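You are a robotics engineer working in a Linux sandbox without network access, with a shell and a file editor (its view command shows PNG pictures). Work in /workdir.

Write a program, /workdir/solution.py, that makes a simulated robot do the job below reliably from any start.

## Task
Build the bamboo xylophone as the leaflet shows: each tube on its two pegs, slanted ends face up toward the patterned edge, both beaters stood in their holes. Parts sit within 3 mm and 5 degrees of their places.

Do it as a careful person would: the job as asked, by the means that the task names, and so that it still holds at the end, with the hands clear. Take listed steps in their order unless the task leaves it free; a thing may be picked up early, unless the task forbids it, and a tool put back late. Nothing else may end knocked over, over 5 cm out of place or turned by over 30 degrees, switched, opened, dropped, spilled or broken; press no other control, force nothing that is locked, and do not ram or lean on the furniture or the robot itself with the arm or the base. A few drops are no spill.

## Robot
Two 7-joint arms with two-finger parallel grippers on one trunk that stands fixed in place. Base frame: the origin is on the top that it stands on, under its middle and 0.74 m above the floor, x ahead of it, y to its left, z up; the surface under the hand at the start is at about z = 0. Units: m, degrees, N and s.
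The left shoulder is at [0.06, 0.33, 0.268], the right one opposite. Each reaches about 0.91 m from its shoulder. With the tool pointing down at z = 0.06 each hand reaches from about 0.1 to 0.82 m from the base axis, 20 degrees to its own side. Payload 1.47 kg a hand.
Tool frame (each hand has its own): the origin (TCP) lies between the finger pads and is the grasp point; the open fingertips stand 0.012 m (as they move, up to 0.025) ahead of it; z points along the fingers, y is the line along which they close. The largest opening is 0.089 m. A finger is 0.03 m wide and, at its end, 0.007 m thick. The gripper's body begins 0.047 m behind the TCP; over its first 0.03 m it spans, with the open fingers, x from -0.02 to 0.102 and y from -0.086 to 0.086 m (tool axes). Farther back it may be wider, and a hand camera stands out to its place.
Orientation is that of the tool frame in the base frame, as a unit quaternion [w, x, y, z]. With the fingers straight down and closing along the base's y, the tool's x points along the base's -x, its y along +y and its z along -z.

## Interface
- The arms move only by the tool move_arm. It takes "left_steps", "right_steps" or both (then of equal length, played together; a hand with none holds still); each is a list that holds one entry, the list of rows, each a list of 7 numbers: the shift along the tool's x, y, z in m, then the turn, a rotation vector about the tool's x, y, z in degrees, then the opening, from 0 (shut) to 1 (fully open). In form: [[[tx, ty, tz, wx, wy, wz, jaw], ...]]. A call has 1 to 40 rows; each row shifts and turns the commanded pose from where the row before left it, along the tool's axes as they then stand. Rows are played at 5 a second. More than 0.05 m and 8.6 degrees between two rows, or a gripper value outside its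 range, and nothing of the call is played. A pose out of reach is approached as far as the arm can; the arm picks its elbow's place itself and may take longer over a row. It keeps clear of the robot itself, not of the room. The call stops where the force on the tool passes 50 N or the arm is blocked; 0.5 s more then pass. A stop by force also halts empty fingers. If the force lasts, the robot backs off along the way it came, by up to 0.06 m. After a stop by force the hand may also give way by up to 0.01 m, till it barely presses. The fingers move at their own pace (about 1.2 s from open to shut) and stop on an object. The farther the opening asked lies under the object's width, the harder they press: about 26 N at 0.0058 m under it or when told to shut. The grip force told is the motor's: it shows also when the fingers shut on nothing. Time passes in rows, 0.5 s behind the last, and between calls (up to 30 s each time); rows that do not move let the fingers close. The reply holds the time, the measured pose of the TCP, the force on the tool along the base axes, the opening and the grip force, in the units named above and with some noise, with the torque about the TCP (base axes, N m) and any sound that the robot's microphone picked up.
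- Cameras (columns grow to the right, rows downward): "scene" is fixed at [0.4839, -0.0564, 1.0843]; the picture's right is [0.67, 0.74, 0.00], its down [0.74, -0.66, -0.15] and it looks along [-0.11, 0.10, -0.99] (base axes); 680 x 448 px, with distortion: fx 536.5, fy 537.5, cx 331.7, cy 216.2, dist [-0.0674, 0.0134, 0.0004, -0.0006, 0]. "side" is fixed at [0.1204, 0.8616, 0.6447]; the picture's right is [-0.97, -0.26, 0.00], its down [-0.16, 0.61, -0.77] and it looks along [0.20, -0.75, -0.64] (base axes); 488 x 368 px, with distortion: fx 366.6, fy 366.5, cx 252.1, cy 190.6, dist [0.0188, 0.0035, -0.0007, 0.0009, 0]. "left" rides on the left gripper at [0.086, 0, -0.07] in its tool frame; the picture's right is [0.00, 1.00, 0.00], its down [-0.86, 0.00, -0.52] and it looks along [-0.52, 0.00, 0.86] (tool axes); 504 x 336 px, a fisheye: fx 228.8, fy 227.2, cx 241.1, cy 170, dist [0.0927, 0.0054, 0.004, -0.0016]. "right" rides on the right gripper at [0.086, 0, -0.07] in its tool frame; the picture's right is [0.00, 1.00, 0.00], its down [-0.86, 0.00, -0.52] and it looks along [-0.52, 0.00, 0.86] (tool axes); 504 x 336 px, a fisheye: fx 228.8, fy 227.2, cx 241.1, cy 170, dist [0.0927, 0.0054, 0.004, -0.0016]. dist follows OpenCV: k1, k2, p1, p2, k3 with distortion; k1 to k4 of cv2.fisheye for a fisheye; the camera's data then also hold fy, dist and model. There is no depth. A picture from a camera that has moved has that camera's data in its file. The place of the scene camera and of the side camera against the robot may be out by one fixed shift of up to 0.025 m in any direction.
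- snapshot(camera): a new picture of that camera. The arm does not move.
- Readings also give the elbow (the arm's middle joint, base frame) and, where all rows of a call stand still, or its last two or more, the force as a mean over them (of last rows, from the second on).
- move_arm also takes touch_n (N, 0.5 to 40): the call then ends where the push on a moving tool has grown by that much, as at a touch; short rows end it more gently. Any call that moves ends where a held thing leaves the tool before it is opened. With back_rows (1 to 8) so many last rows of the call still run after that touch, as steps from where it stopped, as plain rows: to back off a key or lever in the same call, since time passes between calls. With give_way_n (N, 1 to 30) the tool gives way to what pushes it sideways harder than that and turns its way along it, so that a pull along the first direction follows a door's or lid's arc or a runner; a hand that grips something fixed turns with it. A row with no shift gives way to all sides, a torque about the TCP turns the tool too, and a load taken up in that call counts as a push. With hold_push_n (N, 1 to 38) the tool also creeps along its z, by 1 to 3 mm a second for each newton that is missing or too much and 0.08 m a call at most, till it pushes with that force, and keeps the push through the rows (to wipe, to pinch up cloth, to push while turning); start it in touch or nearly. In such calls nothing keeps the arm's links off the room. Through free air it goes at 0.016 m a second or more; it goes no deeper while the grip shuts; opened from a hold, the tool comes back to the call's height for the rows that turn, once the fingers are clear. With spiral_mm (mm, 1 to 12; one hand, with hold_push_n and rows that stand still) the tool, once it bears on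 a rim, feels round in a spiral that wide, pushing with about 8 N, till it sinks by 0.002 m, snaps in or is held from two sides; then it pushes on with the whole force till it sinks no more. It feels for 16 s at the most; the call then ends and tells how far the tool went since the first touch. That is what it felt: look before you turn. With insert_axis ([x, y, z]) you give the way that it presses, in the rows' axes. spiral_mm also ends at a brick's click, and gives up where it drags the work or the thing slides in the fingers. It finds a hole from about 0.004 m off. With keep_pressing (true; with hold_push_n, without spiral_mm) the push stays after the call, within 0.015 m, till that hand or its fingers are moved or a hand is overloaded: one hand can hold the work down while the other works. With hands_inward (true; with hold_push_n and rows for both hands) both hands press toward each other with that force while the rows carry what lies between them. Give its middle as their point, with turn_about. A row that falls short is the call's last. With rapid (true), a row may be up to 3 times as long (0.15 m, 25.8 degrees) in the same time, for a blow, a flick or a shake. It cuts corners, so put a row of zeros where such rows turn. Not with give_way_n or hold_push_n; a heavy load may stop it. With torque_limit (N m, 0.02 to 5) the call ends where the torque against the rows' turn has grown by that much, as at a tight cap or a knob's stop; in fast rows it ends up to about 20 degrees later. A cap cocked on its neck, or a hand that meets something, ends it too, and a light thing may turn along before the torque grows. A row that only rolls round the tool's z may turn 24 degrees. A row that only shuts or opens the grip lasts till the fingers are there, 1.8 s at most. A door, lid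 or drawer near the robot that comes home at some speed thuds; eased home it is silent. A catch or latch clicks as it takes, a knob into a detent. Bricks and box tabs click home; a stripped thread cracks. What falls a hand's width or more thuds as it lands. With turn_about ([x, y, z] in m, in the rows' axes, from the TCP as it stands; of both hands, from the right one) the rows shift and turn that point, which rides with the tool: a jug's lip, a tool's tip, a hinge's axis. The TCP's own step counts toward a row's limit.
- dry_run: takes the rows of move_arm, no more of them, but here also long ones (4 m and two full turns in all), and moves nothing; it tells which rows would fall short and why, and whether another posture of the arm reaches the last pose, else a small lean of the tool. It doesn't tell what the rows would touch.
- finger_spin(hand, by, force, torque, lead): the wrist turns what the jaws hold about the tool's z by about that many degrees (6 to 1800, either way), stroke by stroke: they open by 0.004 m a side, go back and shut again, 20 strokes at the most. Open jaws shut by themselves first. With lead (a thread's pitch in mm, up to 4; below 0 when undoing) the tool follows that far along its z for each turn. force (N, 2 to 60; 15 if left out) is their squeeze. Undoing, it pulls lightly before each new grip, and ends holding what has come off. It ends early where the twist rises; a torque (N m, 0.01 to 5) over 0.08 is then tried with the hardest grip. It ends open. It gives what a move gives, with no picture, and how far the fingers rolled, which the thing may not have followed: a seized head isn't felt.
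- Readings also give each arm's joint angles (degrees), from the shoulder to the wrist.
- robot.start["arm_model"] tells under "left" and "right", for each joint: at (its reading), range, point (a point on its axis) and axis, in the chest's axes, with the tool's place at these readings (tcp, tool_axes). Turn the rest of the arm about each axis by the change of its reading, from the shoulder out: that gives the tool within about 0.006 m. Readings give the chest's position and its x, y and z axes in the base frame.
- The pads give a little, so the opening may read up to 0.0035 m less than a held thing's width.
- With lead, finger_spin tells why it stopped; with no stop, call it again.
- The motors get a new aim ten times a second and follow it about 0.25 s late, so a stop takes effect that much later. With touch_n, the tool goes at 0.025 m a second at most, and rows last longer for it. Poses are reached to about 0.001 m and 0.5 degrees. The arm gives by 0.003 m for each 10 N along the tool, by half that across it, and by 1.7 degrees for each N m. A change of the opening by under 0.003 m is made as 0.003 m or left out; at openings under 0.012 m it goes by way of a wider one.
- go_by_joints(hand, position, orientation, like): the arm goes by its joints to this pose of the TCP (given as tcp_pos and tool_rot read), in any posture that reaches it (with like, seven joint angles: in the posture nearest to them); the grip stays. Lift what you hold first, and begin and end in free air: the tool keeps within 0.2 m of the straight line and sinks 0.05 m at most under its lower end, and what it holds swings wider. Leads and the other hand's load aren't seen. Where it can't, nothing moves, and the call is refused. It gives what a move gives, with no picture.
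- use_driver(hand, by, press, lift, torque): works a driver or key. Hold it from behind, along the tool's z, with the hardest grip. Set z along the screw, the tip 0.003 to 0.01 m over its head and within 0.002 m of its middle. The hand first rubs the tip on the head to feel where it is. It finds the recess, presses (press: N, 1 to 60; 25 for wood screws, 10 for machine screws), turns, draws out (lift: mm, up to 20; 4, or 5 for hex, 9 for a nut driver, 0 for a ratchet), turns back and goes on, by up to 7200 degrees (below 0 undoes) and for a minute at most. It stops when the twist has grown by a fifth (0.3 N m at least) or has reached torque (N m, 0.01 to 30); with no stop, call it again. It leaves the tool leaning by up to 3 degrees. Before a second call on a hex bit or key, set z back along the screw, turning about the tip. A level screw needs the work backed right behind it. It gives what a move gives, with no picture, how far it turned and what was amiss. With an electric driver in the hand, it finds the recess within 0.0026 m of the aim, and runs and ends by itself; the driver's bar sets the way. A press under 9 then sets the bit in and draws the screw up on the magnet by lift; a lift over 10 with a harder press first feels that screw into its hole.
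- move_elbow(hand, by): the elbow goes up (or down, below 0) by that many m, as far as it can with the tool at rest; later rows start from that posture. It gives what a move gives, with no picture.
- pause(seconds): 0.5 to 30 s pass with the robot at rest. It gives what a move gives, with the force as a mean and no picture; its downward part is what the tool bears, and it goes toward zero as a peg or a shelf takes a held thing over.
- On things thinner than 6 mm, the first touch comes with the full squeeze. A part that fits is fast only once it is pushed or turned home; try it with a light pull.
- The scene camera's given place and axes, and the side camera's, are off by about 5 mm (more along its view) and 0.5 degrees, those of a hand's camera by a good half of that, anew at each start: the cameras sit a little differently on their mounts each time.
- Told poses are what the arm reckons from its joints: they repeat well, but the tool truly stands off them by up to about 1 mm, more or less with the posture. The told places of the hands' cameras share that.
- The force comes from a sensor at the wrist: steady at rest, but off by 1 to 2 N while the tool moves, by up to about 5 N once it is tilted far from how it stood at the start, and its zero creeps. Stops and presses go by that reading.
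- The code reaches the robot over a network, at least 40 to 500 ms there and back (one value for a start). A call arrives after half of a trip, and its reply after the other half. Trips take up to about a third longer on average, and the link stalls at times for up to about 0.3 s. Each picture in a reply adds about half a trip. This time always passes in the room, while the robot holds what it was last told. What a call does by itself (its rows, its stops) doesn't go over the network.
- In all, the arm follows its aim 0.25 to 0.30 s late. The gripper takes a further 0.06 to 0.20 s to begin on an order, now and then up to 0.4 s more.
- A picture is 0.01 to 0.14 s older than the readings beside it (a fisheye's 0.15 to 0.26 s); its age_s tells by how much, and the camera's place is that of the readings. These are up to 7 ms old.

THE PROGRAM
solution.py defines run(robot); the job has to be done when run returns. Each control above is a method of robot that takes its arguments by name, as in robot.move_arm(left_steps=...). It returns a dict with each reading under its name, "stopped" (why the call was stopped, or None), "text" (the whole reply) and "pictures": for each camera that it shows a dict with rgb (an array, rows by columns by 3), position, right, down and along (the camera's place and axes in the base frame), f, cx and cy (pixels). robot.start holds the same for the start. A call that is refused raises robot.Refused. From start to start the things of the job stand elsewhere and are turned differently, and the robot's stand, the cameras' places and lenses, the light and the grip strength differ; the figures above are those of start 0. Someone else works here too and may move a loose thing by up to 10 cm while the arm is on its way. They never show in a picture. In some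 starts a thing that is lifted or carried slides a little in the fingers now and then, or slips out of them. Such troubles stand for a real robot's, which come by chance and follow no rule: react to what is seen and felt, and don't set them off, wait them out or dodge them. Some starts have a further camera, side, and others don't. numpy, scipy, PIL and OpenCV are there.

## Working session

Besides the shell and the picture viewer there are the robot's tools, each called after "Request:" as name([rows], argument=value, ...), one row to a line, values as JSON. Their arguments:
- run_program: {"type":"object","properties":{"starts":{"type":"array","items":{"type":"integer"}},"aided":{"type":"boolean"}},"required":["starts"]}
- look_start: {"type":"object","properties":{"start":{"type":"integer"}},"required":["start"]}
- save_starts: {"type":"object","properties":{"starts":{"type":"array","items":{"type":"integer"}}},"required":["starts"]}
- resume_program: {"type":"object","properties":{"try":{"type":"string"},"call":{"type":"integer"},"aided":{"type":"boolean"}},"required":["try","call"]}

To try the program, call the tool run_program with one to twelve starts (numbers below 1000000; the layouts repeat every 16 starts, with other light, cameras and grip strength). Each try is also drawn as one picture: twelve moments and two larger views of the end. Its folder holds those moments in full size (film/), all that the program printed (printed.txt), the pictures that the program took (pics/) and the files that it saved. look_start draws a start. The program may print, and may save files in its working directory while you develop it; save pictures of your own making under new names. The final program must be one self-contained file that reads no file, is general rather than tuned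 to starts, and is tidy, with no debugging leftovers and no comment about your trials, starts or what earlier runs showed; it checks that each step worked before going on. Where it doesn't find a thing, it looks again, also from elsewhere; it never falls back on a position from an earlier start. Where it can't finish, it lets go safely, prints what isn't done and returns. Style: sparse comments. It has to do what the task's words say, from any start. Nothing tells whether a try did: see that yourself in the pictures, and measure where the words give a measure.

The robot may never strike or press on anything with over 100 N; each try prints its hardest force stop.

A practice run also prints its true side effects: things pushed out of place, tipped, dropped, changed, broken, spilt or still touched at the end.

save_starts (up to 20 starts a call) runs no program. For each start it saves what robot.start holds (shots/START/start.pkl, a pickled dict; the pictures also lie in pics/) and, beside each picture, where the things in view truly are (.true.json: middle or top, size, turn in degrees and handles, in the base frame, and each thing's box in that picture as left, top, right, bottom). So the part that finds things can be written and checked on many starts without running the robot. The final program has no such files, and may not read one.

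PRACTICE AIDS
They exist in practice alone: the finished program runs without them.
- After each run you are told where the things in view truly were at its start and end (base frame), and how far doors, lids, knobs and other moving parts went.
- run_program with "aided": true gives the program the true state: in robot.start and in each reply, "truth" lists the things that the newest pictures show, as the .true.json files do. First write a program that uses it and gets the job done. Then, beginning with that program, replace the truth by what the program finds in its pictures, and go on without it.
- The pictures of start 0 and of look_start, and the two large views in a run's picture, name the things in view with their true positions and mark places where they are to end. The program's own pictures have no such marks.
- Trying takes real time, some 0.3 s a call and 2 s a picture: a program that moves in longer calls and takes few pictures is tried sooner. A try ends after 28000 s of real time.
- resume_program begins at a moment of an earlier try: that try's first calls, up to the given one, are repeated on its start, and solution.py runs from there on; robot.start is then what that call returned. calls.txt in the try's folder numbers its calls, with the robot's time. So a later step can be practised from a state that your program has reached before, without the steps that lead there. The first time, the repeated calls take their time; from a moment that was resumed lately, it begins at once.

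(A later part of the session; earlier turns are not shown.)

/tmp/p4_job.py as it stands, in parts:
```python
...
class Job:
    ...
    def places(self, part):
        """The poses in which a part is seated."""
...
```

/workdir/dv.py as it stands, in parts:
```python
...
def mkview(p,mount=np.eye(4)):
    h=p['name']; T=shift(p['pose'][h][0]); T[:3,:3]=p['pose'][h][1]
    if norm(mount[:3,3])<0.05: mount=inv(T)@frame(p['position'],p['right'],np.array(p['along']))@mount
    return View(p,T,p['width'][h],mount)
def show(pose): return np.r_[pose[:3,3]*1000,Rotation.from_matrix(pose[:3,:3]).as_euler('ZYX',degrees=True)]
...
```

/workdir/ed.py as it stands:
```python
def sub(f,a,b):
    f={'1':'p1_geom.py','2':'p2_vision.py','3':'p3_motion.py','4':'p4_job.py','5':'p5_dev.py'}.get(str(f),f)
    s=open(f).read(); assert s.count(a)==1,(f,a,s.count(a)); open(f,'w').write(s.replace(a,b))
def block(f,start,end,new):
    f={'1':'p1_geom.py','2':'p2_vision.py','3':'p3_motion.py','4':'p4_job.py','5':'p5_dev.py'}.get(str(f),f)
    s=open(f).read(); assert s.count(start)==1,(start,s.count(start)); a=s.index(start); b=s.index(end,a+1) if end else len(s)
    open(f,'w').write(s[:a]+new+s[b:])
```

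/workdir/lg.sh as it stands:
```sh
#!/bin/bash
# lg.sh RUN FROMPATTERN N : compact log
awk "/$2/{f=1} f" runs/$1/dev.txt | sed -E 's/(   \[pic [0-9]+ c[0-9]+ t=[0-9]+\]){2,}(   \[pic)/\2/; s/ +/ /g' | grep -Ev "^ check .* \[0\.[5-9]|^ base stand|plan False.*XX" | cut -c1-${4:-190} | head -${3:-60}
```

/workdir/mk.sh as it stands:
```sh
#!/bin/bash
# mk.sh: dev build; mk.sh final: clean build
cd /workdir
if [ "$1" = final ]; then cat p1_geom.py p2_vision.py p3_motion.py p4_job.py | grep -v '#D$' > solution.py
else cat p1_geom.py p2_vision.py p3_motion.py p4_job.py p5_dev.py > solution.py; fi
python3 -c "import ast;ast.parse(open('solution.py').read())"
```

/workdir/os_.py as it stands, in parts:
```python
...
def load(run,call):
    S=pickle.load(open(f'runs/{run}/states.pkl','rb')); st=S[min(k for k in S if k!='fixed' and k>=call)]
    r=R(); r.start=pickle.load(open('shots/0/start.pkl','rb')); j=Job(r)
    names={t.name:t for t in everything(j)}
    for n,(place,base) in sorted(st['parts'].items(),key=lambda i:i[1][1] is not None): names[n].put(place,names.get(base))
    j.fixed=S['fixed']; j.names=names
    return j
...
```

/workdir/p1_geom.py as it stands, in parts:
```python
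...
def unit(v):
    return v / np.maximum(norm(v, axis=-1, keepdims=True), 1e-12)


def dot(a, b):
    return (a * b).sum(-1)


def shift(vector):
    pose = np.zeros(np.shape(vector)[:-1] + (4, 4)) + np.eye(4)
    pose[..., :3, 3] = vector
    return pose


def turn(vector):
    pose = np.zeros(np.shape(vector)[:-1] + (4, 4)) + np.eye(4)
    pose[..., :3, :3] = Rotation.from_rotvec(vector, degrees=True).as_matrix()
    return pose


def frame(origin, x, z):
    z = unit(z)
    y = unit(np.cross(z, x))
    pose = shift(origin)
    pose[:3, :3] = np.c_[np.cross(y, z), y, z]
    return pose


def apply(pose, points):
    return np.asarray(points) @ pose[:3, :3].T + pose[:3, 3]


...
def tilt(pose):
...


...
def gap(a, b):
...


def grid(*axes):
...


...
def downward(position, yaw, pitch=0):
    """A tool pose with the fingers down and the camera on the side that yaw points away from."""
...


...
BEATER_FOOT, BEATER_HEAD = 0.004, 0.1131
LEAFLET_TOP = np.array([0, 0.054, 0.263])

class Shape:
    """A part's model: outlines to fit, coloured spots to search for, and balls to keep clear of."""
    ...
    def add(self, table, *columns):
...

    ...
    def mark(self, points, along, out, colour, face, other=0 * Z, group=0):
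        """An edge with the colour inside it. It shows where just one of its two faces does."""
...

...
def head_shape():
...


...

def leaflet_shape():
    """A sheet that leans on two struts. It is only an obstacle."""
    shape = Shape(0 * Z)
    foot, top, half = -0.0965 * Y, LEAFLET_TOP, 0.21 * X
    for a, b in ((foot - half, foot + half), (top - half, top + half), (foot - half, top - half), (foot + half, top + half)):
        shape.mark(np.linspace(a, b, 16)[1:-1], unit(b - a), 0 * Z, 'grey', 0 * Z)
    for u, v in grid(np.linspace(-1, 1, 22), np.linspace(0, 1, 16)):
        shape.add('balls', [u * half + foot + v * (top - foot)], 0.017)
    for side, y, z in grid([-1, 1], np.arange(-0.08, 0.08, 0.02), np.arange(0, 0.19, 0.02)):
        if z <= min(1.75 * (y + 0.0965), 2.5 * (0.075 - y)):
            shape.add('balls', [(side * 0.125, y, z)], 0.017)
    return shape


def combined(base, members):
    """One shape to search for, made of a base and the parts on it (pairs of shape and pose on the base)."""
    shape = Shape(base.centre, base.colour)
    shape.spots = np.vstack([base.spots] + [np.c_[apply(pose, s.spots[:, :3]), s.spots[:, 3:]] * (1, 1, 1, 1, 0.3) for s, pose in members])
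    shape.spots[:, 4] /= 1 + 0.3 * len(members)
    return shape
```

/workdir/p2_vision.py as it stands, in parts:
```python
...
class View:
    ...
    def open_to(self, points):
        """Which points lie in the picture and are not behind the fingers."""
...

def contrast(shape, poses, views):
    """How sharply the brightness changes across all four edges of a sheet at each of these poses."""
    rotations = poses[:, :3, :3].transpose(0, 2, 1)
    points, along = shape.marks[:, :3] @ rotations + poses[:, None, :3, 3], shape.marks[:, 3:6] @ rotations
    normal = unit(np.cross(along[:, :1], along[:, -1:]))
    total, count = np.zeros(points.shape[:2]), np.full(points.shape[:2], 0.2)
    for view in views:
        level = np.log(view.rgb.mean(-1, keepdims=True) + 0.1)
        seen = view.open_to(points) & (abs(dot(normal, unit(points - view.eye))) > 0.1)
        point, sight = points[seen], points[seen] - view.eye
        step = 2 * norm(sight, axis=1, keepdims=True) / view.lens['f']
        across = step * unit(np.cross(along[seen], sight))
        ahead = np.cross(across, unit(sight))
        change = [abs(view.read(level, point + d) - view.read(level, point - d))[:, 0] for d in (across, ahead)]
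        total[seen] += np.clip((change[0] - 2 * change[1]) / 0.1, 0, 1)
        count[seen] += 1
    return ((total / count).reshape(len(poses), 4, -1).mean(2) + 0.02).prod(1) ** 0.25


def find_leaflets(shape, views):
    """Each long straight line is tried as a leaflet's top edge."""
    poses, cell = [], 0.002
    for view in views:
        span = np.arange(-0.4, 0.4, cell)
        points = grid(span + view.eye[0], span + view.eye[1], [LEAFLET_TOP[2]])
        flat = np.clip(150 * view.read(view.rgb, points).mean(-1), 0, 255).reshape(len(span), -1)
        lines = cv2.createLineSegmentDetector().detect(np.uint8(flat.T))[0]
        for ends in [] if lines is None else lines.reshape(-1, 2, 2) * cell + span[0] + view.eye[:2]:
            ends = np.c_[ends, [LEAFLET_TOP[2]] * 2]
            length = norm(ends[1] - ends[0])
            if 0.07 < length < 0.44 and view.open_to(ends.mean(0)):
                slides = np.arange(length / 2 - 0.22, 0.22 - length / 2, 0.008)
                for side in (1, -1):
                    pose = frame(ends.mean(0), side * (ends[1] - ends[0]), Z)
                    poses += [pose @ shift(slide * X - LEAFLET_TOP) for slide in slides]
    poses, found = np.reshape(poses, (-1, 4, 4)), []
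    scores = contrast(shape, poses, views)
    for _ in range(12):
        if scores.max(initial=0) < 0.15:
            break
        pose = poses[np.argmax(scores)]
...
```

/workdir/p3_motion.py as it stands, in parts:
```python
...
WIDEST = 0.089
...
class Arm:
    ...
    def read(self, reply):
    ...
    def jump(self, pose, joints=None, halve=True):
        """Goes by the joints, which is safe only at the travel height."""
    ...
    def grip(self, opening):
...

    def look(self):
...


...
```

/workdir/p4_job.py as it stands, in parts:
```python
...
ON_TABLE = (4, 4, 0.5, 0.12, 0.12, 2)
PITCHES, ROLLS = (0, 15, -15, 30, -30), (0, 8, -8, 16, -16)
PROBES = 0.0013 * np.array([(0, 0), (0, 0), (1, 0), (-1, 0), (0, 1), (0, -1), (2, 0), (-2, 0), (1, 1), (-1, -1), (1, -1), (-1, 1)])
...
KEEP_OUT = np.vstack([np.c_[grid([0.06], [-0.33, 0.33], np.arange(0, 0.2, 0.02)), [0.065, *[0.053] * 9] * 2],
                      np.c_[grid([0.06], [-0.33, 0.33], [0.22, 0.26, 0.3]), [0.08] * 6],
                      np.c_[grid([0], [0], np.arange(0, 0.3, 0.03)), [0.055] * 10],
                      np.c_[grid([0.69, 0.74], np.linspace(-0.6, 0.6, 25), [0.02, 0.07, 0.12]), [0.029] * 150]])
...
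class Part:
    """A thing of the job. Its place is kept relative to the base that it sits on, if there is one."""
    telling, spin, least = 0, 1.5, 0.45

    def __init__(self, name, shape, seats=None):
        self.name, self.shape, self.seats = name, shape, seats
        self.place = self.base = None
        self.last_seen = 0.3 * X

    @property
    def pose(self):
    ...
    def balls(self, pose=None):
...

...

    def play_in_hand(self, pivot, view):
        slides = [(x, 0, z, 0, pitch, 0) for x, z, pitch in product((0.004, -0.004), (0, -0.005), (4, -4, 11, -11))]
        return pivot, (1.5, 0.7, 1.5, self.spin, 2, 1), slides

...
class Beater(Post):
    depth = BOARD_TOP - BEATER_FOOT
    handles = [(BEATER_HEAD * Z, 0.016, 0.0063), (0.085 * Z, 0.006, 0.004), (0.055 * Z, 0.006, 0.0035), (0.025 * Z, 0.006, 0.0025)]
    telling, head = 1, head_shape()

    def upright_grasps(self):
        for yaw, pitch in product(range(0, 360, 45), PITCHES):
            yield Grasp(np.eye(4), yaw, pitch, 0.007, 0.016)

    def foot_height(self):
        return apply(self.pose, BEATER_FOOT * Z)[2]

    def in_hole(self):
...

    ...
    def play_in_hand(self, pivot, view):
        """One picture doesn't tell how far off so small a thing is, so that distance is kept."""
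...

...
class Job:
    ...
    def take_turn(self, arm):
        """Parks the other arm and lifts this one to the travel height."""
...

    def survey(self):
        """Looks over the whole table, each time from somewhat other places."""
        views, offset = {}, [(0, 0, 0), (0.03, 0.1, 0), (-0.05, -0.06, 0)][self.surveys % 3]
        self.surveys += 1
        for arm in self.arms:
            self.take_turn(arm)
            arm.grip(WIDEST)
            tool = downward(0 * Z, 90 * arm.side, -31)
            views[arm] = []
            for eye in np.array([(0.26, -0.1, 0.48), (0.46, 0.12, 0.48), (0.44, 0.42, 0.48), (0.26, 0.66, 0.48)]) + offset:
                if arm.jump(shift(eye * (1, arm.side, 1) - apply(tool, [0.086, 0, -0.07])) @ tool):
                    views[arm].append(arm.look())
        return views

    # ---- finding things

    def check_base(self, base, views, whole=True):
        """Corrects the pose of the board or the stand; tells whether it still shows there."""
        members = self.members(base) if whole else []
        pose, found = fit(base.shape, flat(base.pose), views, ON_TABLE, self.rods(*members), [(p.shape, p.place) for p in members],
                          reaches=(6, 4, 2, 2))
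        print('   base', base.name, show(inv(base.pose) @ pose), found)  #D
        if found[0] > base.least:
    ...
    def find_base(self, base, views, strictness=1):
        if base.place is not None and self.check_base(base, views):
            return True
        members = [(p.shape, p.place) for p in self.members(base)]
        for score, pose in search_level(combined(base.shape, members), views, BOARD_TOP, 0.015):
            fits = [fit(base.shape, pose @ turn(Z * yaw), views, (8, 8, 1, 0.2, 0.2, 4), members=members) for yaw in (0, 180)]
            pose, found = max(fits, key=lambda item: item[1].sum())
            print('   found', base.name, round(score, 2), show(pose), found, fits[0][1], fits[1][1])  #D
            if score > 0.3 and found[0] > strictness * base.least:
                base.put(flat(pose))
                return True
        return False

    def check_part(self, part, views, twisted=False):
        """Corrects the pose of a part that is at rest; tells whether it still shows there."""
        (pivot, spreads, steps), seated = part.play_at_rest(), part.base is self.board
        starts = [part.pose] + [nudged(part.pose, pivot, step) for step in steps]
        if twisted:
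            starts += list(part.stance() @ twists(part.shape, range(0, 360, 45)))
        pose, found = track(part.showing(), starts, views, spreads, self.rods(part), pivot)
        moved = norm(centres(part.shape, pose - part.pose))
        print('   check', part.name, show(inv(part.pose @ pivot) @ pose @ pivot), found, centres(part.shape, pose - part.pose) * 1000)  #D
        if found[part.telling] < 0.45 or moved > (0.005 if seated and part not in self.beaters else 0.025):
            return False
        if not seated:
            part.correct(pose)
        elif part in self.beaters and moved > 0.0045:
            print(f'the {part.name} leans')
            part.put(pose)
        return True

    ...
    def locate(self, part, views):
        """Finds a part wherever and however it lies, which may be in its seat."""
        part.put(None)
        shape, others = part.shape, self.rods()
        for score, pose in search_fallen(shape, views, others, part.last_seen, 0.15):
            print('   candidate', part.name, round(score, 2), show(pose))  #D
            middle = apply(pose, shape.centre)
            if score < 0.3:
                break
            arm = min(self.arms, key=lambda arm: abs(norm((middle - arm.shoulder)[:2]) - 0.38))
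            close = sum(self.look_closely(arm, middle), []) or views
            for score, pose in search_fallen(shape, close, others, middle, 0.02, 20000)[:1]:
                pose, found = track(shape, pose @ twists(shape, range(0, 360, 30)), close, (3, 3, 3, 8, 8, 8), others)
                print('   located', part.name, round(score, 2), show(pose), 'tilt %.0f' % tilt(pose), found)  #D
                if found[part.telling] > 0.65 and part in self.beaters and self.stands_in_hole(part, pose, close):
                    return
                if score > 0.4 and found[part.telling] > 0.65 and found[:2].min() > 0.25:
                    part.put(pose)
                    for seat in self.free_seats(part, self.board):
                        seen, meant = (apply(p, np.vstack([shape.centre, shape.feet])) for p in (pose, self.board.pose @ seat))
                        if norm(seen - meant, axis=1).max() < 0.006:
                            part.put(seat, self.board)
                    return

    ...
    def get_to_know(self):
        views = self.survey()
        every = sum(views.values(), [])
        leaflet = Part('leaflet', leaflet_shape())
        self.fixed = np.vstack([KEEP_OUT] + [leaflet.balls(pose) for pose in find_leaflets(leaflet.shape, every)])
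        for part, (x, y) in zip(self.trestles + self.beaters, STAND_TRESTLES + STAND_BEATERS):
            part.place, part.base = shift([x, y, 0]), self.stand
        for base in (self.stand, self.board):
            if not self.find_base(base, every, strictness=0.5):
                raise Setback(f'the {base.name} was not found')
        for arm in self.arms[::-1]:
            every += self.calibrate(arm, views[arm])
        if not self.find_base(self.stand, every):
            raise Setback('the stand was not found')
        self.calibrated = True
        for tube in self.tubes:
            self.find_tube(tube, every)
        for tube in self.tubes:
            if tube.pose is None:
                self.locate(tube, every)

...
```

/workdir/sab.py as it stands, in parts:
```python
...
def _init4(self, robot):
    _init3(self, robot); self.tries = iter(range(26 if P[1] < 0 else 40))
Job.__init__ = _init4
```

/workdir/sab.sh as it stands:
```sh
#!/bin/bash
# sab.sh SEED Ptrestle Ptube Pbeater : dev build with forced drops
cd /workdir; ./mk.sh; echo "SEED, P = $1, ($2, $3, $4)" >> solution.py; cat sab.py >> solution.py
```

```bash
cd /workdir && cat > /tmp/e.py <<'EOF'
from ed import *
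sub(1,"LEAFLET_TOP = np.array([0, 0.054, 0.263])","LEAFLET_FOOT, LEAFLET_TOP = np.array([[0, -0.0965, 0], [0, 0.054, 0.263]])")
block(1,"def leaflet_shape():","def combined",'''def leaflet_shape():
    """A sheet that leans on two struts over a base plate. It is only an obstacle."""
    shape = Shape(0 * Z)
    foot, top, half = LEAFLET_FOOT, LEAFLET_TOP, 0.21 * X
    edges = [(foot - half, foot + half, 0)]
    for far, group in ((top, 0), (-foot, 1)):
        edges += [(far - half, far + half, group), (foot - half, far - half, group), (foot + half, far + half, group)]
    for a, b, group in edges:
        shape.mark(np.linspace(a, b, 12)[1:-1], unit(b - a), 0 * Z, 'grey', unit(np.cross(X, top - foot)), group=group)
    for u, v in grid(np.linspace(-1, 1, 22), np.linspace(0, 1, 16)):
        shape.add('balls', [u * half + foot + v * (top - foot)], 0.017)
    for side, y, z in grid([-1, 1], np.arange(-0.08, 0.08, 0.02), np.arange(0, 0.19, 0.02)):
        if z <= min(1.75 * (y - foot[1]), 3 * (0.08 - y)):
            shape.add('balls', [(side * 0.128, y, z)], 0.017)
    return shape


''')
block(2,"def contrast(shape, poses, views):",None,'''def contrast(shape, poses, views):
    """How sharply the brightness changes across a leaflet's edges at each of these poses. Its plate shows only from behind."""
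    rotations, plate = poses[:, :3, :3].transpose(0, 2, 1), shape.marks[:, 16] > 0
    points, along = shape.marks[:, :3] @ rotations + poses[:, None, :3, 3], shape.marks[:, 3:6] @ rotations
    total, count = np.zeros((2, *points.shape[:2]))
    for view in views:
        level = np.log(view.rgb.mean(-1, keepdims=True) + 0.1)
        facing = dot(shape.marks[:1, 9:12] @ rotations, unit(view.eye - points[:, :1]))
        seen = view.open_to(points) & np.where(plate, facing < 0.05, abs(facing) > 0.08)
        point, sight = points[seen], points[seen] - view.eye
        step = 2 * np.maximum(norm(sight, axis=1, keepdims=True), 0.5) / view.lens['f']
        across = step * unit(np.cross(along[seen], sight))
        change = [abs(view.read(level, point + d) - view.read(level, point - d))[:, 0] for d in (across, np.cross(across, unit(sight)))]
        total[seen] += np.clip((change[0] - 2 * change[1]) / 0.1, 0, 1)
        count[seen] += 1
    total, count = (values.reshape(len(poses), 7, 10).sum(2) for values in (total, count))
    weight = np.where(plate[::10], 0.6 * count / (count + 5), 1)
    return np.exp(dot(weight, np.log(total / (count + 2) + 0.03)) / weight.sum(1))


def straight_lines(view, height, cell=0.002):
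    """The ends of the long straight lines in a picture, supposing that they lie at this height."""
    corner = np.array([0, view.eye[1] - 0.45, height])
    points = corner + cell * grid(range(375), range(450), [0])
    flat = np.clip(150 * view.read(view.rgb, points).mean(-1), 0, 255).reshape(375, 450)
    lines = cv2.createLineSegmentDetector().detect(np.uint8(flat.T))[0]
    lines = [] if lines is None else corner + cell * lines.reshape(-1, 2, 2) @ np.eye(2, 3)
    return [(a, b) for a, b in lines if 0.1 < norm(b - a) < 0.44 and view.open_to((a + b) / 2)]


def find_leaflets(shape, views):
    """Each long straight line is tried as a leaflet's top edge and as its foot."""
    poses, found, leaflets = [], [], []
    for view, edge, side in product(views, (LEAFLET_TOP, LEAFLET_FOOT), (1, -1)):
        for a, b in straight_lines(view, edge[2]):
            slides = np.arange(norm(b - a) / 2 - 0.22, 0.22 - norm(b - a) / 2, 0.008)[:, None]
            poses += [pose for pose in frame((a + b) / 2, side * (b - a), Z) @ shift(slides * X - edge) if 0.15 < pose[0, 3] < 0.8]
    poses, steps = np.reshape(poses, (-1, 4, 4)), grid(*[(0, 1, -1)] * 3)
    scores = np.concatenate([contrast(shape, batch, views) for batch in np.array_split(poses, len(poses) // 3000 + 1)])
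    while len(found) < 30 and scores.max(initial=0) > 0.15:
        pose = poses[np.argmax(scores)]
        scores[norm((poses - pose)[:, :2].reshape(-1, 8), axis=1) < 0.06] = 0
        for size in (2, 1, 1, 0.5):
            trials = pose @ shift(size * steps * (0.003, 0.002, 0)) @ turn(size * steps * (0, 0, 0.6))
            score = contrast(shape, trials, views)
            pose = trials[np.argmax(score)]
        found.append((score.max(), pose))
    for score, pose in sorted(found, key=lambda item: -item[0]):
        if all(gap(pose, other)[0] > 0.4 for other in leaflets): print('   leaflet', round(score, 2), show(pose))  #D
        if score > 0.42 and all(gap(pose, other)[0] > 0.4 for other in leaflets):
            leaflets.append(pose)
    return leaflets


''')
block(4,"    def survey(self):","    # ---- finding things",'''    def survey(self, viewpoints=LOOKING_DOWN):
        """Looks over the whole table, each time from somewhat other places."""
        views, offset = {}, [(0, 0, 0), (0.03, 0.1, 0), (-0.05, -0.06, 0)][self.surveys % 3]
        self.surveys += 1
        for arm in self.arms:
            self.take_turn(arm)
            arm.grip(WIDEST)
            views[arm] = []
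            for *eye, yaw, pitch in viewpoints:
                tool = downward(0 * Z, yaw * arm.side, pitch)
                if arm.jump(shift(np.add(eye, offset) * (1, arm.side, 1) - apply(tool, [0.086, 0, -0.07])) @ tool):
                    views[arm].append(arm.look())
        return views

''')
sub(4,"PITCHES, ROLLS =",'''# Places of the left hand's camera with the tool's yaw and pitch; those of the right hand are mirrored.
LOOKING_AHEAD = [(0.17, 0.52, 0.5, 0, 18), (0.17, 0.12, 0.5, 0, 18)]
LOOKING_DOWN = [(x, y, 0.48, 90, -31) for x, y in ((0.26, -0.1), (0.46, 0.12), (0.44, 0.42), (0.26, 0.66))]
PITCHES, ROLLS =''')
sub(4,'''        views = self.survey()
        every = sum(views.values(), [])
        leaflet = Part('leaflet', leaflet_shape())
        self.fixed = np.vstack([KEEP_OUT] + [leaflet.balls(pose) for pose in find_leaflets(leaflet.shape, every)])
''','''        views, leaflet = self.survey(LOOKING_AHEAD + LOOKING_DOWN), Part('leaflet', leaflet_shape())
        self.fixed = np.vstack([KEEP_OUT] + [leaflet.balls(pose) for pose in find_leaflets(leaflet.shape, sum(views.values(), []))])
        views = {arm: [view for view in views[arm] if tilt(view.camera) > 160] for arm in self.arms}
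        every = sum(views.values(), [])
''')
sub(4,"    telling, spin, least = 0, 1.5, 0.45","    spin, least = 1.5, 0.45")
sub(4,"    def play_in_hand(self, pivot, view):\n        slides","    def shows_at_rest(self, found):\n        return found[0] > self.least\n\n    def play_in_hand(self, pivot, view):\n        slides")
sub(4,"    telling, head = 1, head_shape()","    head = head_shape()")
sub(4,"    def play_in_hand(self, pivot, view):\n        \"\"\"One","    def shows_at_rest(self, found):\n        return found[int(self.in_hole())] > self.least\n\n    def play_in_hand(self, pivot, view):\n        \"\"\"One")
sub(4,"if found[part.telling] < 0.45 or moved","if not part.shows_at_rest(found) or moved")
sub(4,"if found[part.telling] > 0.65 and part in self.beaters and","if found[1] > 0.65 and part in self.beaters and")
sub(4,"if score > 0.4 and found[part.telling] > 0.65 and found[:2].min() > 0.25:","if score > 0.4 and found[0] > 0.65 and found[1] > 0.25:")
EOF
python3 /tmp/e.py; ./mk.sh; cat > lf7.py <<'EOF'
from dv import *
import glob,time,sys
for d in sorted(glob.glob('runs/033*/log.pkl')):
    V=[mkview(p,p['mount']) for p in pickle.load(open(d,'rb'))]; t0=time.time(); print(d); find_leaflets(leaflet_shape(),V); print('   %.0fs'%(time.time()-t0))
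EOF
python3 lf7.py | sed -E 's/ +/ /g; s/ leaflet / /; s/ 0\. 0\. ?\]/]/; s/runs.033_//; s/.log.pkl//' | awk '/start/{printf "\n"; n=0} {if(n++<5) printf "%s", $0}'
```

```text
start0 0.85 [557.47 368.29 0. -93.81] 0.79 [ 550.78 -383.44 0. 90.59] 0.48 [559.27 814.63 0. 90.23] 9s
start10 0.72 [562.2 183.41 0. -89.74] 0.61 [ 549.05 -582.64 0. 89.95] 0.54 [550.72 617.8 0. 90.31] 0.3 [ 166.93 -708.5 0. 90.3]
start12 0.82 [558.03 476.07 0. -92.86] 0.78 [ 552.43 -280.03 0. 90.11] 0.44 [539.04 913.84 0. 88.25] 0.32 [ 598.5 -940.29 0. -89.86]
start14 0.83 [555.33 562.51 0. -91.65] 0.77 [ 551.92 -183.59 0. 89.43] 0.45 [ 553.35 1013.33 0. 89.97] 0.42 [ 430.85 -1004. 0. 179.46]
start19 0.84 [570.69 465.99 0. -89.6] 0.78 [ 549.2 -282.95 0. 89.6] 0.45 [559.47 924.88 0. 90.3] 9s
start22 0.84 [561.78 478.03 0. -90.19] 0.73 [ 549.22 -283.26 0. 89.9] 0.47 [554.2 924.51 0. 90.61] 9s
start26 0.75 [561.24 179.92 0. -90.25] 0.6 [ 551.55 -576.88 0. 90.67] 0.47 [553.85 621.77 0. 89.56] 8s
start4 0.86 [558.74 158.95 0. -88.57] 0.76 [ 552.14 -584.3 0. 90.16] 0.46 [556.11 619.65 0. 89.11] 8s
start5 0.81 [554.4 372.47 0. -92.91] 0.78 [ 551.29 -379.74 0. 89.92] 0.5 [558.75 813.76 0. 88.94] 8s
start6 0.86 [557.97 479.35 0. -90.31] 0.74 [ 550.66 -276.85 0. 90.88] 0.43 [547.02 911.68 0. 87.81] 8s
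start7 0.76 [560.02 382.68 0. -93.95] 0.64 [ 547.56 -331.4 0. 90.07] 0.55 [561.26 863.34 0. 88.85] 9s
start8 0.78 [552.24 475.94 0. -90.83] 0.63 [ 550.31 -280.24 0. 89.31] 0.47 [542.32 907.74 0. 87.36] 9s
```

```bash
cd /workdir && ./lg.sh 032_start9 "DROP" 32 210; echo; ./lg.sh 032_start12 "DROP" 30 210
```

```text
DROP trestle 2 at 0.94 z 0.121
the right arm stopped: the held thing left the tool; looking again
 [pic 26 c122 t=230] held [ 8.7 -0.69 -9.25 0.48 0.25 -13.62] [0.66 0.55 0.81] 0.0112
 off [-0.13 1.66 -1.47 -0.29 0.13 -0.09] None
 [pic 27 c126 t=241] held [-1.18 0.37 -1.53 1.22 17.44 13.06] [0.73 0.58 0.45] 0.0105
 align [-23.97 18.69 32.78 1.54 17.51 13.3 ]
 off [-2.46 -1.49 -1.16 1.12 3.57 -2.8 ] stopped in row 4 (right hand): the force on the tool changed by as much as was asked; the commanded pose now lies on the row's line, as far along as the tool got
the right arm stopped: stopped in row 4 (right hand): the force on the tool changed by as much as was asked; the commanded pose now lies on the row's line, as far along as the tool got
 off [-2.91 -0.77 1.07 -0.06 0.82 0.01] None
 [pic 33 c152 t=286] base board [-0.4 -0.06 -0.13 -0.07 0. -0.01] [0.85 0.73 0.69]
== trestle 2 271.9 285.8
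 options 14 14
 plan True right [ 0. -0. 14.98 -0. 0. 180. ] 2.07 [ -0.32 -42.91 -0.33 130.65 1.04 87.33 94. ] [ 29.48 19.66 14.24 111.15 -6.24 49.92 40.66] height 0.22
 [pic 34 c159 t=302] check trestle 2 [-0.78 1.04 0.74 0.74 -0.35 0.57] [0.74 0.41 0.67] [1.03 0.68 0.85]
 [pic 35 c162 t=307] check trestle 2 [-0.1 -0.36 0.7 -0.03 -0.15 -0.4 ] [0.65 0.41 0.53] [-0.42 0.12 0.66]
 at pick [ 0.51 -0.31 -0.4 0.26 -0.08 -0.03] [-0.5 0.3 -1.2]
 gripped 0.0112 [-0.5 0.5 -0.8] [ 0.51 -0.31 -0.4 0.26 -0.08 -0.03]
 [pic 36 c169 t=317] held [-1.28 -0.33 1.35 -0.27 0.79 0.04] [0.63 0.4 0.58] 0.0112
 [pic 37 c173 t=328] held [ 1.03 0.06 0.82 0.01 -0.95 0.04] [0.55 0.29 0.36] 0.0112
 base board [ 0. 0.03 -0.03 0.11 -0.01 0.01] [0.94 0. 0. ]
 align [ -4.12 -14.91 28.13 -0.03 1.12 0. ]
 off [ 0.35 1.54 -3.51 0.03 -0.21 -0.28] stopped in row 2 (right hand): the force on the tool changed by as much as was asked; the commanded pose now lies on the row's line, as far along as the tool got
the right arm stopped: stopped in row 2 (right hand): the force on the tool changed by as much as was asked; the commanded pose now lies on the row's line, as far along as the tool got; looking again
 [pic 38 c176 t=333] held [-1.63 -0.12 -0.58 -0.34 0.19 0.99] [0.61 0.47 0.47] 0.0112
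 off [ 1.74 1.07 2.54 -0.22 0.04 -0.03] None
 [pic 39 c180 t=344] held [ 0.8 0.03 -0.67 -0.01 -0.41 0.07] [0.66 0.41 0.58] 0.0112
 laid [-0.42 -0.62 -1.32 0.36 -0.34 -0.1 ] [-0.6 0.2 -0.3]
 [pic 40 c185 t=353] check trestle 2 [-6.75 -2.69 1.22 3.56 1.54 3.13] [0.23 0.11 0.24] [-2.29 6.91 1.15]
the trestle 2 did not stay where it was put
 [pic 48 c213 t=401] base board [ 0.39 -0.27 0.06 0. 0.05 -0.02] [0.86 0.71 0.68]
 candidate trestle 2 0.64 [ 352.68 -299.03 2.37 -92.77 0.32 10.57]
 [pic 52 c230 t=436] located trestle 2 0.73 [ 349.89 -301.71 13.02 -94.58 -0.18 8.91] tilt 9 [0.83 0.55 0.73]

DROP trestle 2 at 0.70 z 0.244
 off [ -23.09 40.56 -125.56 -9.78 0.12 -0.22] the held thing left the tool
the right arm stopped: the held thing left the tool; looking again
 [pic 26 c122 t=197]the trestle 2 slipped out
 [pic 32 c144 t=228] base board [-0.77 0.97 0.39 0.24 -0.09 0.01] [0.73 0.58 0.73]
 candidate trestle 2 0.7 [ 441.81 17.69 123.1 -147.46 2.53 -169.79]
 [pic 36 c160 t=254] located trestle 2 0.73 [ 422.68 76.96 57.82 -160.74 21.28 -96.74] tilt 96 [0.82 0.76 0.88]
== trestle 2 216.3 253.8
 options 0 0
 options 0 0
 options 4 57
 plan False left [ -35.57 133.88 76.35 -175.41 29.68 -170.78] 7.7 [ 13.64 -4.32 5.05 103.79 24.36 71.56 127. ] [ 48.14 42.78 30.08 78.42 -10.76 93.54 35.96] height 0.20
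 [pic 37 c168 t=273] check trestle 2 [-0.45 -0.09 0.04 -0.48 0.26 -0.37] [0.85 0.68 0.87] [-0.08 -0.2 -0.53]
 [pic 38 c171 t=277] check trestle 2 [ 0.94 0.02 -0.32 0.49 0.11 0.18] [0.8 0.42 0.82] [ 0.31 -0.32 -0.21]
 at pick [-0.19 -0.24 -0.36 0.32 -0.08 -0.01] [-0.2 0. 0.4]
 gripped 0.0147 [2. 0.8 1.6] [ 0.32 0.56 -1.03 -0.17 -0.18 -0.43]
 [pic 39 c178 t=285] held [ 0.59 -0.13 4.05 -1.1 0.7 1.67] [0.48 0.35 0.05] 0.0147
 [pic 40 c182 t=296] held [-4.03 -0.42 -2.97 -6.59 -3.44 1.18] [0.78 0.69 0.83] 0.0147
 laid [ 1.02 0.4 3.6 -0.14 0.21 0.22] [-0.2 0.3 0.4]
 [pic 41 c187 t=305] check trestle 2 [-2.06 1.08 0.76 -5.09 0.04 -1.62] [0.19 0.11 0.22] [-2. 3.24 -1.13]
the trestle 2 did not stay where it was put; looking again
 [pic 49 c216 t=351] base board [ 0.94 0.04 -0.23 -0.07 0.02 -0.03] [0.35 0.4 0.03]
 found board 0.57 [ 453.9 91.97 -0.26 -164.09 -0.02 -0.06] [0.35 0.4 0.03] [0.29 0.04 0.06] [0.35 0.4 0.03]
 found board 0.57 [ 453.89 91.97 -0.25 -164.09 -0.02 -0.06] [0.35 0.4 0.03] [0.29 0.04 0.07] [0.35 0.4 0.03]
 found board 0.46 [ 281.91 -871.14 0.08 2.47 0.01 -0.04] [0.31 0. 0. ] [0.31 0. 0. ] [0.16 0.06 0. ]
the board was not found; looking again
 [pic 57 c242 t=395] base board [ 0.55 -0.23 -0.19 -0.08 0.02 -0.01] [0.34 0.43 0. ]
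 found board 0.59 [ 454.18 92.32 -0.21 -164.11 -0.05 -0.01] [0.34 0.43 0. ] [0.31 0.03 0.03] [0.34 0.43 0. ]
 found board 0.5 [ 313.5 -899.69 -0.08 0.94 -0.01 -0.02] [0.43 0. 0. ] [0.43 0. 0. ] [0.11 0.1 0.11]
 found board 0.5 [ 314.03 -899.69 -0.04 0.96 -0.02 -0.01] [0.43 0.01 0. ] [0.43 0.01 0. ] [0.11 0.15 0.04]
```

```bash
cd /workdir && cat > /tmp/e.py <<'EOF'
from ed import *
sub(4,"if base.place is not None and self.check_base(base, views):\n            return True\n        members","if base.place is not None and any(self.check_base(base, views, whole) for whole in (True, False)):\n            return True\n        members")
EOF
python3 /tmp/e.py; ./sab.sh 5 0 0 1; sed -i 's/else 40))/else 30))/' sab.py; ./sab.sh 5 0 0 1
```

```text
(no output)
```

Request:
run_program(starts=[0,1,3,4,5,14], aided=true)

```text
start 0: the program ran to its end; ended at 1635 s after 1115 calls; force stops 0; side effects: none; picture: runs/034_start0/film.png
truly, at the start (base frame, m): xylophone board middle [0.464, -0.017, 0.009], turned -174.0 degrees; trestle middle [0.354, -0.297, 0.07], turned -86.0 degrees; beater middle [0.347, -0.172, 0.063], turned -86.0 degrees; trestle middle [0.402, -0.293, 0.07], turned -86.0 degrees; beater middle [0.395, -0.169, 0.063], turned -86.0 degrees; pink banded bamboo tube middle [0.368, 0.17, 0.009], turned 101.0 degrees; purple banded bamboo tube middle [0.216, -0.312, 0.009], turned 117.0 degrees; blue banded bamboo tube middle [0.171, 0.168, 0.009], turned -79.0 degrees; teal banded bamboo tube middle [0.29, 0.495, 0.009], turned -128.0 degrees; green banded bamboo tube middle [0.226, -0.169, 0.009], turned -143.0 degrees; yellow banded bamboo tube middle [0.166, -0.011, 0.009], turned -128.0 degrees; orange banded bamboo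 tube middle [0.313, 0.368, 0.009], turned -98.0 degrees; red banded bamboo tube middle [0.319, 0.316, 0.009], turned -87.0 degrees; lantern leaflet middle [0.551, -0.38, 0.133], turned 90.0 degrees; trestle stand middle [0.377, -0.282, 0.009], turned -86.0 degrees; grooved post middle [0.715, 0.175, 0.073], turned 90.0 degrees
truly, at the end (base frame, m): xylophone board middle [0.464, -0.017, 0.009], turned -174.0 degrees; trestle middle [0.459, 0.023, 0.07], turned 179.0 degrees; beater middle [0.6, 0.012, 0.068], turned -92.0 degrees; trestle middle [0.468, -0.056, 0.07], turned -167.0 degrees; beater middle [0.595, -0.026, 0.063], turned -84.0 degrees; pink banded bamboo tube middle [0.562, -0.006, 0.066], turned -174.0 degrees; purple banded bamboo tube middle [0.534, -0.009, 0.074], turned -174.0 degrees; blue banded bamboo tube middle [0.507, -0.012, 0.082], turned -174.0 degrees; teal banded bamboo tube middle [0.479, -0.014, 0.09], turned -173.0 degrees; green banded bamboo tube middle [0.452, -0.019, 0.098], turned -174.0 degrees; yellow banded bamboo tube middle [0.424, -0.022, 0.106], turned -174.0 degrees; orange banded bamboo tube middle [0.396, -0.024, 0.114], turned -173.0 degrees; red banded bamboo tube middle [0.368, -0.028, 0.122], turned -173.0 degrees
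{np.str_('beater 2'): 0.9383835882527221}
the beater 2 was not found; looking again
the beater 2 cannot be taken to its seat from where it lies; looking again
the beater 2 was not found; looking again
the beater 2 cannot be taken to its seat from where it lies; looking again
the beater 2 was not found; looking again
the beater 2 was not found; looking again
the beater 2 cannot be taken to its seat from where it lies; looking again
Not in place: beater 2.
cpu 202 pics 259

start 1: the program ran to its end; ended at 867 s after 646 calls; force stops 0; side effects: none; picture: runs/034_start1/film.png
truly, at the start (base frame, m): xylophone board middle [0.294, 0.071, 0.009], turned -168.0 degrees; trestle middle [0.333, -0.25, 0.07], turned -91.0 degrees; beater middle [0.337, -0.125, 0.063], turned -91.0 degrees; trestle middle [0.381, -0.251, 0.07], turned -91.0 degrees; beater middle [0.385, -0.126, 0.063], turned -91.0 degrees; pink banded bamboo tube middle [0.224, 0.576, 0.009], turned -109.0 degrees; purple banded bamboo tube middle [0.202, -0.208, 0.009], turned 152.0 degrees; blue banded bamboo tube middle [0.257, 0.286, 0.009], turned -96.0 degrees; teal banded bamboo tube middle [0.29, 0.483, 0.009], turned -91.0 degrees; green banded bamboo tube middle [0.074, -0.149, 0.009], turned 131.0 degrees; yellow banded bamboo tube middle [0.292, 0.222, 0.009], turned -85.0 degrees; orange banded bamboo tube middle [0.273, 0.403, 0.009], turned -99.0 degrees; red banded bamboo tube middle [0.295, 0.336, 0.009], turned -95.0 degrees; lantern leaflet middle [0.551, -0.33, 0.133], turned 90.0 degrees; trestle stand middle [0.357, -0.237, 0.009], turned -91.0 degrees; grooved post middle [0.715, 0.225, 0.073], turned 90.0 degrees
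truly, at the end (base frame, m): xylophone board middle [0.295, 0.073, 0.009], turned -167.0 degrees; trestle middle [0.285, 0.111, 0.07], turned -174.0 degrees; beater middle [0.424, 0.077, 0.063], turned -77.0 degrees; trestle middle [0.302, 0.034, 0.07], turned -161.0 degrees; beater middle [0.414, 0.126, 0.063], turned -80.0 degrees; pink banded bamboo tube middle [0.391, 0.094, 0.066], turned -167.0 degrees; purple banded bamboo tube middle [0.364, 0.088, 0.074], turned -167.0 degrees; blue banded bamboo tube middle [0.336, 0.081, 0.082], turned -168.0 degrees; teal banded bamboo tube middle [0.308, 0.076, 0.09], turned -167.0 degrees; green banded bamboo tube middle [0.281, 0.069, 0.098], turned -167.0 degrees; yellow banded bamboo tube middle [0.254, 0.064, 0.106], turned -167.0 degrees; orange banded bamboo tube middle [0.227, 0.057, 0.114], turned -168.0 degrees; red banded bamboo tube middle [0.2, 0.051, 0.122], turned -167.0 degrees
{np.str_('beater 1'): 0.1063404565477104}
DROP beater 1 at 0.11 z 0.160
the left arm stopped: the held thing left the tool; looking again
the beater 2 leans
the beater 2 leans
The xylophone is built.
cpu 78 pics 140

start 3: the program ran to its end; ended at 1380 s after 1022 calls; force stops 0; side effects: none; picture: runs/034_start3/film.png
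truly, at the start (base frame, m): xylophone board middle [0.257, 0.079, 0.009], turned 164.0 degrees; trestle middle [0.329, -0.235, 0.07], turned -88.0 degrees; beater middle [0.326, -0.111, 0.063], turned -88.0 degrees; trestle middle [0.377, -0.234, 0.07], turned -88.0 degrees; beater middle [0.374, -0.109, 0.063], turned -88.0 degrees; pink banded bamboo tube middle [0.387, 0.403, 0.009], turned -75.0 degrees; purple banded bamboo tube middle [0.102, -0.178, 0.009], turned 27.0 degrees; blue banded bamboo tube middle [0.517, 0.078, 0.009], turned -124.0 degrees; teal banded bamboo tube middle [0.203, 0.577, 0.009], turned 109.0 degrees; green banded bamboo tube middle [0.275, -0.21, 0.009], turned 177.0 degrees; yellow banded bamboo tube middle [0.338, 0.311, 0.009], turned -111.0 degrees; orange banded bamboo tube middle [0.269, 0.459, 0.009], turned -90.0 degrees; red banded bamboo tube middle [0.246, 0.509, 0.009], turned -92.0 degrees; lantern leaflet middle [0.551, -0.28, 0.133], turned 90.0 degrees; trestle stand middle [0.352, -0.221, 0.009], turned -88.0 degrees; grooved post middle [0.715, 0.275, 0.073], turned 90.0 degrees
truly, at the end (base frame, m): xylophone board middle [0.258, 0.079, 0.009], turned 164.0 degrees; trestle middle [0.267, 0.117, 0.07], turned 158.0 degrees; beater middle [0.389, 0.069, 0.063], turned -61.0 degrees; trestle middle [0.246, 0.04, 0.07], turned 171.0 degrees; beater middle [0.374, 0.021, 0.063], turned -60.0 degrees; pink banded bamboo tube middle [0.352, 0.051, 0.066], turned 164.0 degrees; purple banded bamboo tube middle [0.326, 0.059, 0.074], turned 164.0 degrees; blue banded bamboo tube middle [0.299, 0.066, 0.082], turned 164.0 degrees; teal banded bamboo tube middle [0.272, 0.074, 0.09], turned 164.0 degrees;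 green banded bamboo tube middle [0.245, 0.081, 0.098], turned 164.0 degrees; yellow banded bamboo tube middle [0.218, 0.089, 0.106], turned 164.0 degrees; orange banded bamboo tube middle [0.191, 0.096, 0.114], turned 164.0 degrees; red banded bamboo tube middle [0.164, 0.104, 0.122], turned 164.0 degrees
{np.str_('beater 1'): 0.19909161202100345}
the green tube is not where it was; looking again
DROP beater 1 at 0.20 z 0.159
the left arm stopped: the held thing left the tool; looking again
the beater 1 does not go into its seat; looking again
the beater 1 did not stay where it was put; looking again
the beater 1 leans
The xylophone is built.
cpu 130 pics 241

start 4: the program ran to its end; ended at 1508 s after 1042 calls; force stops 0; side effects: none; picture: runs/034_start4/film.png
truly, at the start (base frame, m): xylophone board middle [0.439, -0.217, 0.009], turned -21.0 degrees; trestle middle [0.345, -0.519, 0.07], turned -90.0 degrees; beater middle [0.346, -0.394, 0.063], turned -90.0 degrees; trestle middle [0.393, -0.519, 0.07], turned -90.0 degrees; beater middle [0.394, -0.394, 0.063], turned -90.0 degrees; pink banded bamboo tube middle [0.314, 0.089, 0.009], turned -97.0 degrees; purple banded bamboo tube middle [0.114, -0.481, 0.009], turned 107.0 degrees; blue banded bamboo tube middle [0.169, -0.171, 0.009], turned -81.0 degrees; teal banded bamboo tube middle [0.132, 0.115, 0.009], turned 77.0 degrees; green banded bamboo tube middle [0.2, -0.62, 0.009], turned -162.0 degrees; yellow banded bamboo tube middle [0.138, -0.09, 0.009], turned 69.0 degrees; orange banded bamboo tube middle [0.232, 0.315, 0.009], turned 123.0 degrees; red banded bamboo tube middle [0.194, 0.018, 0.009], turned 97.0 degrees; xylophone leaflet middle [0.556,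 0.161, 0.133], turned -88.0 degrees; grooved post middle [0.715, 0.015, 0.073], turned 90.0 degrees; grooved post middle [0.715, -0.025, 0.073], turned 90.0 degrees
truly, at the end (base frame, m): xylophone board middle [0.441, -0.215, 0.009], turned -22.0 degrees; trestle middle [0.457, -0.178, 0.07], turned -15.0 degrees; beater middle [0.312, -0.191, 0.063], turned -82.0 degrees; trestle middle [0.429, -0.251, 0.07], turned -28.0 degrees; beater middle [0.33, -0.146, 0.063], turned 25.0 degrees; pink banded bamboo tube middle [0.35, -0.178, 0.066], turned -19.0 degrees; purple banded bamboo tube middle [0.376, -0.188, 0.074], turned -20.0 degrees; blue banded bamboo tube middle [0.403, -0.198, 0.082], turned -21.0 degrees; teal banded bamboo tube middle [0.429, -0.209, 0.09], turned -21.0 degrees; green banded bamboo tube middle [0.455, -0.219, 0.098], turned -21.0 degrees; yellow banded bamboo tube middle [0.48, -0.229, 0.106], turned -21.0 degrees; orange banded bamboo tube middle [0.507, -0.239, 0.114], turned -21.0 degrees; red banded bamboo tube middle [0.533, -0.25, 0.122], turned -21.0 degrees
{np.str_('beater 1'): 0.289291299482779}
DROP beater 1 at 0.29 z 0.161
the right arm stopped: the held thing left the tool; looking again
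the beater 1 did not stay where it was put; looking again
the beater 1 was not found; looking again
the beater 1 was not found; looking again
the beater 1 leans
the beater 1 leans
The xylophone is built.
cpu 142 pics 245

start 5: the program ran to its end; ended at 1587 s after 805 calls; force stops 0; side effects: none; picture: runs/034_start5/film.png
truly, at the start (base frame, m): xylophone board middle [0.434, -0.011, 0.009], turned 174.0 degrees; trestle middle [0.311, -0.285, 0.07], turned -111.0 degrees; beater middle [0.357, -0.17, 0.063], turned -111.0 degrees; trestle middle [0.356, -0.303, 0.07], turned -111.0 degrees; beater middle [0.402, -0.187, 0.063], turned -111.0 degrees; pink banded bamboo tube middle [0.29, 0.327, 0.009], turned -98.0 degrees; purple banded bamboo tube middle [0.105, -0.234, 0.009], turned -71.0 degrees; blue banded bamboo tube middle [0.328, 0.221, 0.009], turned -91.0 degrees; teal banded bamboo tube middle [0.274, 0.45, 0.009], turned -102.0 degrees; green banded bamboo tube middle [0.128, -0.029, 0.009], turned 138.0 degrees; yellow banded bamboo tube middle [0.237, 0.16, 0.009], turned -107.0 degrees; orange banded bamboo tube middle [0.311, 0.391, 0.009], turned -90.0 degrees; red banded bamboo tube middle [0.335, 0.277, 0.009], turned -90.0 degrees; trestle stand middle [0.339, -0.281, 0.009], turned -111.0 degrees; lantern leaflet middle [0.551, -0.38, 0.133], turned 90.0 degrees; xylophone leaflet middle [0.553, 0.374, 0.133], turned -92.0 degrees
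truly, at the end (base frame, m): xylophone board middle [0.434, -0.011, 0.009], turned 174.0 degrees; trestle middle [0.437, 0.028, 0.07], turned 167.0 degrees; beater middle [0.358, -0.17, 0.063], turned -111.0 degrees; trestle middle [0.429, -0.051, 0.07], turned -180.0 degrees; beater middle [0.509, -0.178, 0.008], turned -173.0 degrees; pink banded bamboo tube middle [0.532, -0.022, 0.066], turned 174.0 degrees; purple banded bamboo tube middle [0.504, -0.019, 0.074], turned 173.0 degrees; blue banded bamboo tube middle [0.476, -0.016, 0.082], turned 174.0 degrees; teal banded bamboo tube middle [0.449, -0.013, 0.09], turned 174.0 degrees; green banded bamboo tube middle [0.421, -0.01, 0.098], turned 174.0 degrees; yellow banded bamboo tube middle [0.392, -0.007, 0.106], turned 174.0 degrees; orange banded bamboo tube middle [0.365, -0.004, 0.114], turned 174.0 degrees; red banded bamboo tube middle [0.336, 0.0, 0.122], turned 174.0 degrees
{np.str_('beater 1'): 0.6547796176616296}
the beater 1 cannot be taken to its seat from where it lies; looking again
the beater 1 was not found; looking again
the beater 1 cannot be taken to its seat from where it lies; looking again
the beater 1 cannot be taken to its seat from where it lies; looking again
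the beater 1 was not found; looking again
the beater 1 cannot be taken to its seat from where it lies; looking again
the beater 1 cannot be taken to its seat from where it lies; looking again
Not in place: beater 1, beater 2.
cpu 169 pics 191

start 14: the program ran to its end; ended at 927 s after 689 calls; force stops 0; side effects: none; picture: runs/034_start14/film.png
truly, at the start (base frame, m): xylophone board middle [0.306, 0.231, 0.009], turned 175.0 degrees; trestle middle [0.326, -0.026, 0.07], turned -98.0 degrees; beater middle [0.345, 0.097, 0.063], turned -98.0 degrees; trestle middle [0.373, -0.033, 0.07], turned -98.0 degrees; beater middle [0.392, 0.09, 0.063], turned -98.0 degrees; pink banded bamboo tube middle [0.294, 0.57, 0.009], turned -102.0 degrees; purple banded bamboo tube middle [0.118, 0.009, 0.009], turned 130.0 degrees; blue banded bamboo tube middle [0.288, 0.427, 0.009], turned -99.0 degrees; teal banded bamboo tube middle [0.23, 0.675, 0.009], turned 35.0 degrees; green banded bamboo tube middle [0.189, -0.175, 0.009], turned -14.0 degrees; yellow banded bamboo tube middle [0.262, 0.376, 0.009], turned -85.0 degrees; orange banded bamboo tube middle [0.131, 0.506, 0.009], turned -68.0 degrees; red banded bamboo tube middle [0.335, 0.486, 0.009], turned -87.0 degrees; lantern leaflet middle [0.551, -0.18, 0.133], turned 90.0 degrees; trestle stand middle [0.351, -0.016, 0.009], turned -98.0 degrees; lantern roof middle [0.75, 0.02, 0.031], turned 90.0 degrees
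truly, at the end (base frame, m): xylophone board middle [0.307, 0.231, 0.009], turned 175.0 degrees; trestle middle [0.309, 0.271, 0.07], turned 168.0 degrees; beater middle [0.436, 0.246, 0.063], turned -50.0 degrees; trestle middle [0.302, 0.192, 0.07], turned -178.0 degrees; beater middle [0.431, 0.196, 0.063], turned 41.0 degrees; pink banded bamboo tube middle [0.405, 0.223, 0.066], turned 175.0 degrees; purple banded bamboo tube middle [0.377, 0.225, 0.074], turned 176.0 degrees; blue banded bamboo tube middle [0.349, 0.227, 0.082], turned 176.0 degrees; teal banded bamboo tube middle [0.322, 0.23, 0.09], turned 175.0 degrees; green banded bamboo tube middle [0.293, 0.233, 0.098], turned 175.0 degrees; yellow banded bamboo tube middle [0.266, 0.234, 0.106], turned 175.0 degrees; orange banded bamboo tube middle [0.238, 0.236, 0.114], turned 175.0 degrees; red banded bamboo tube middle [0.21, 0.239, 0.122], turned 176.0 degrees
{np.str_('beater 1'): 0.4293821125332137}
DROP beater 1 at 0.43 z 0.212
the left arm stopped: the held thing left the tool; looking again
the beater 1 leans
The xylophone is built.
cpu 91 pics 157
```

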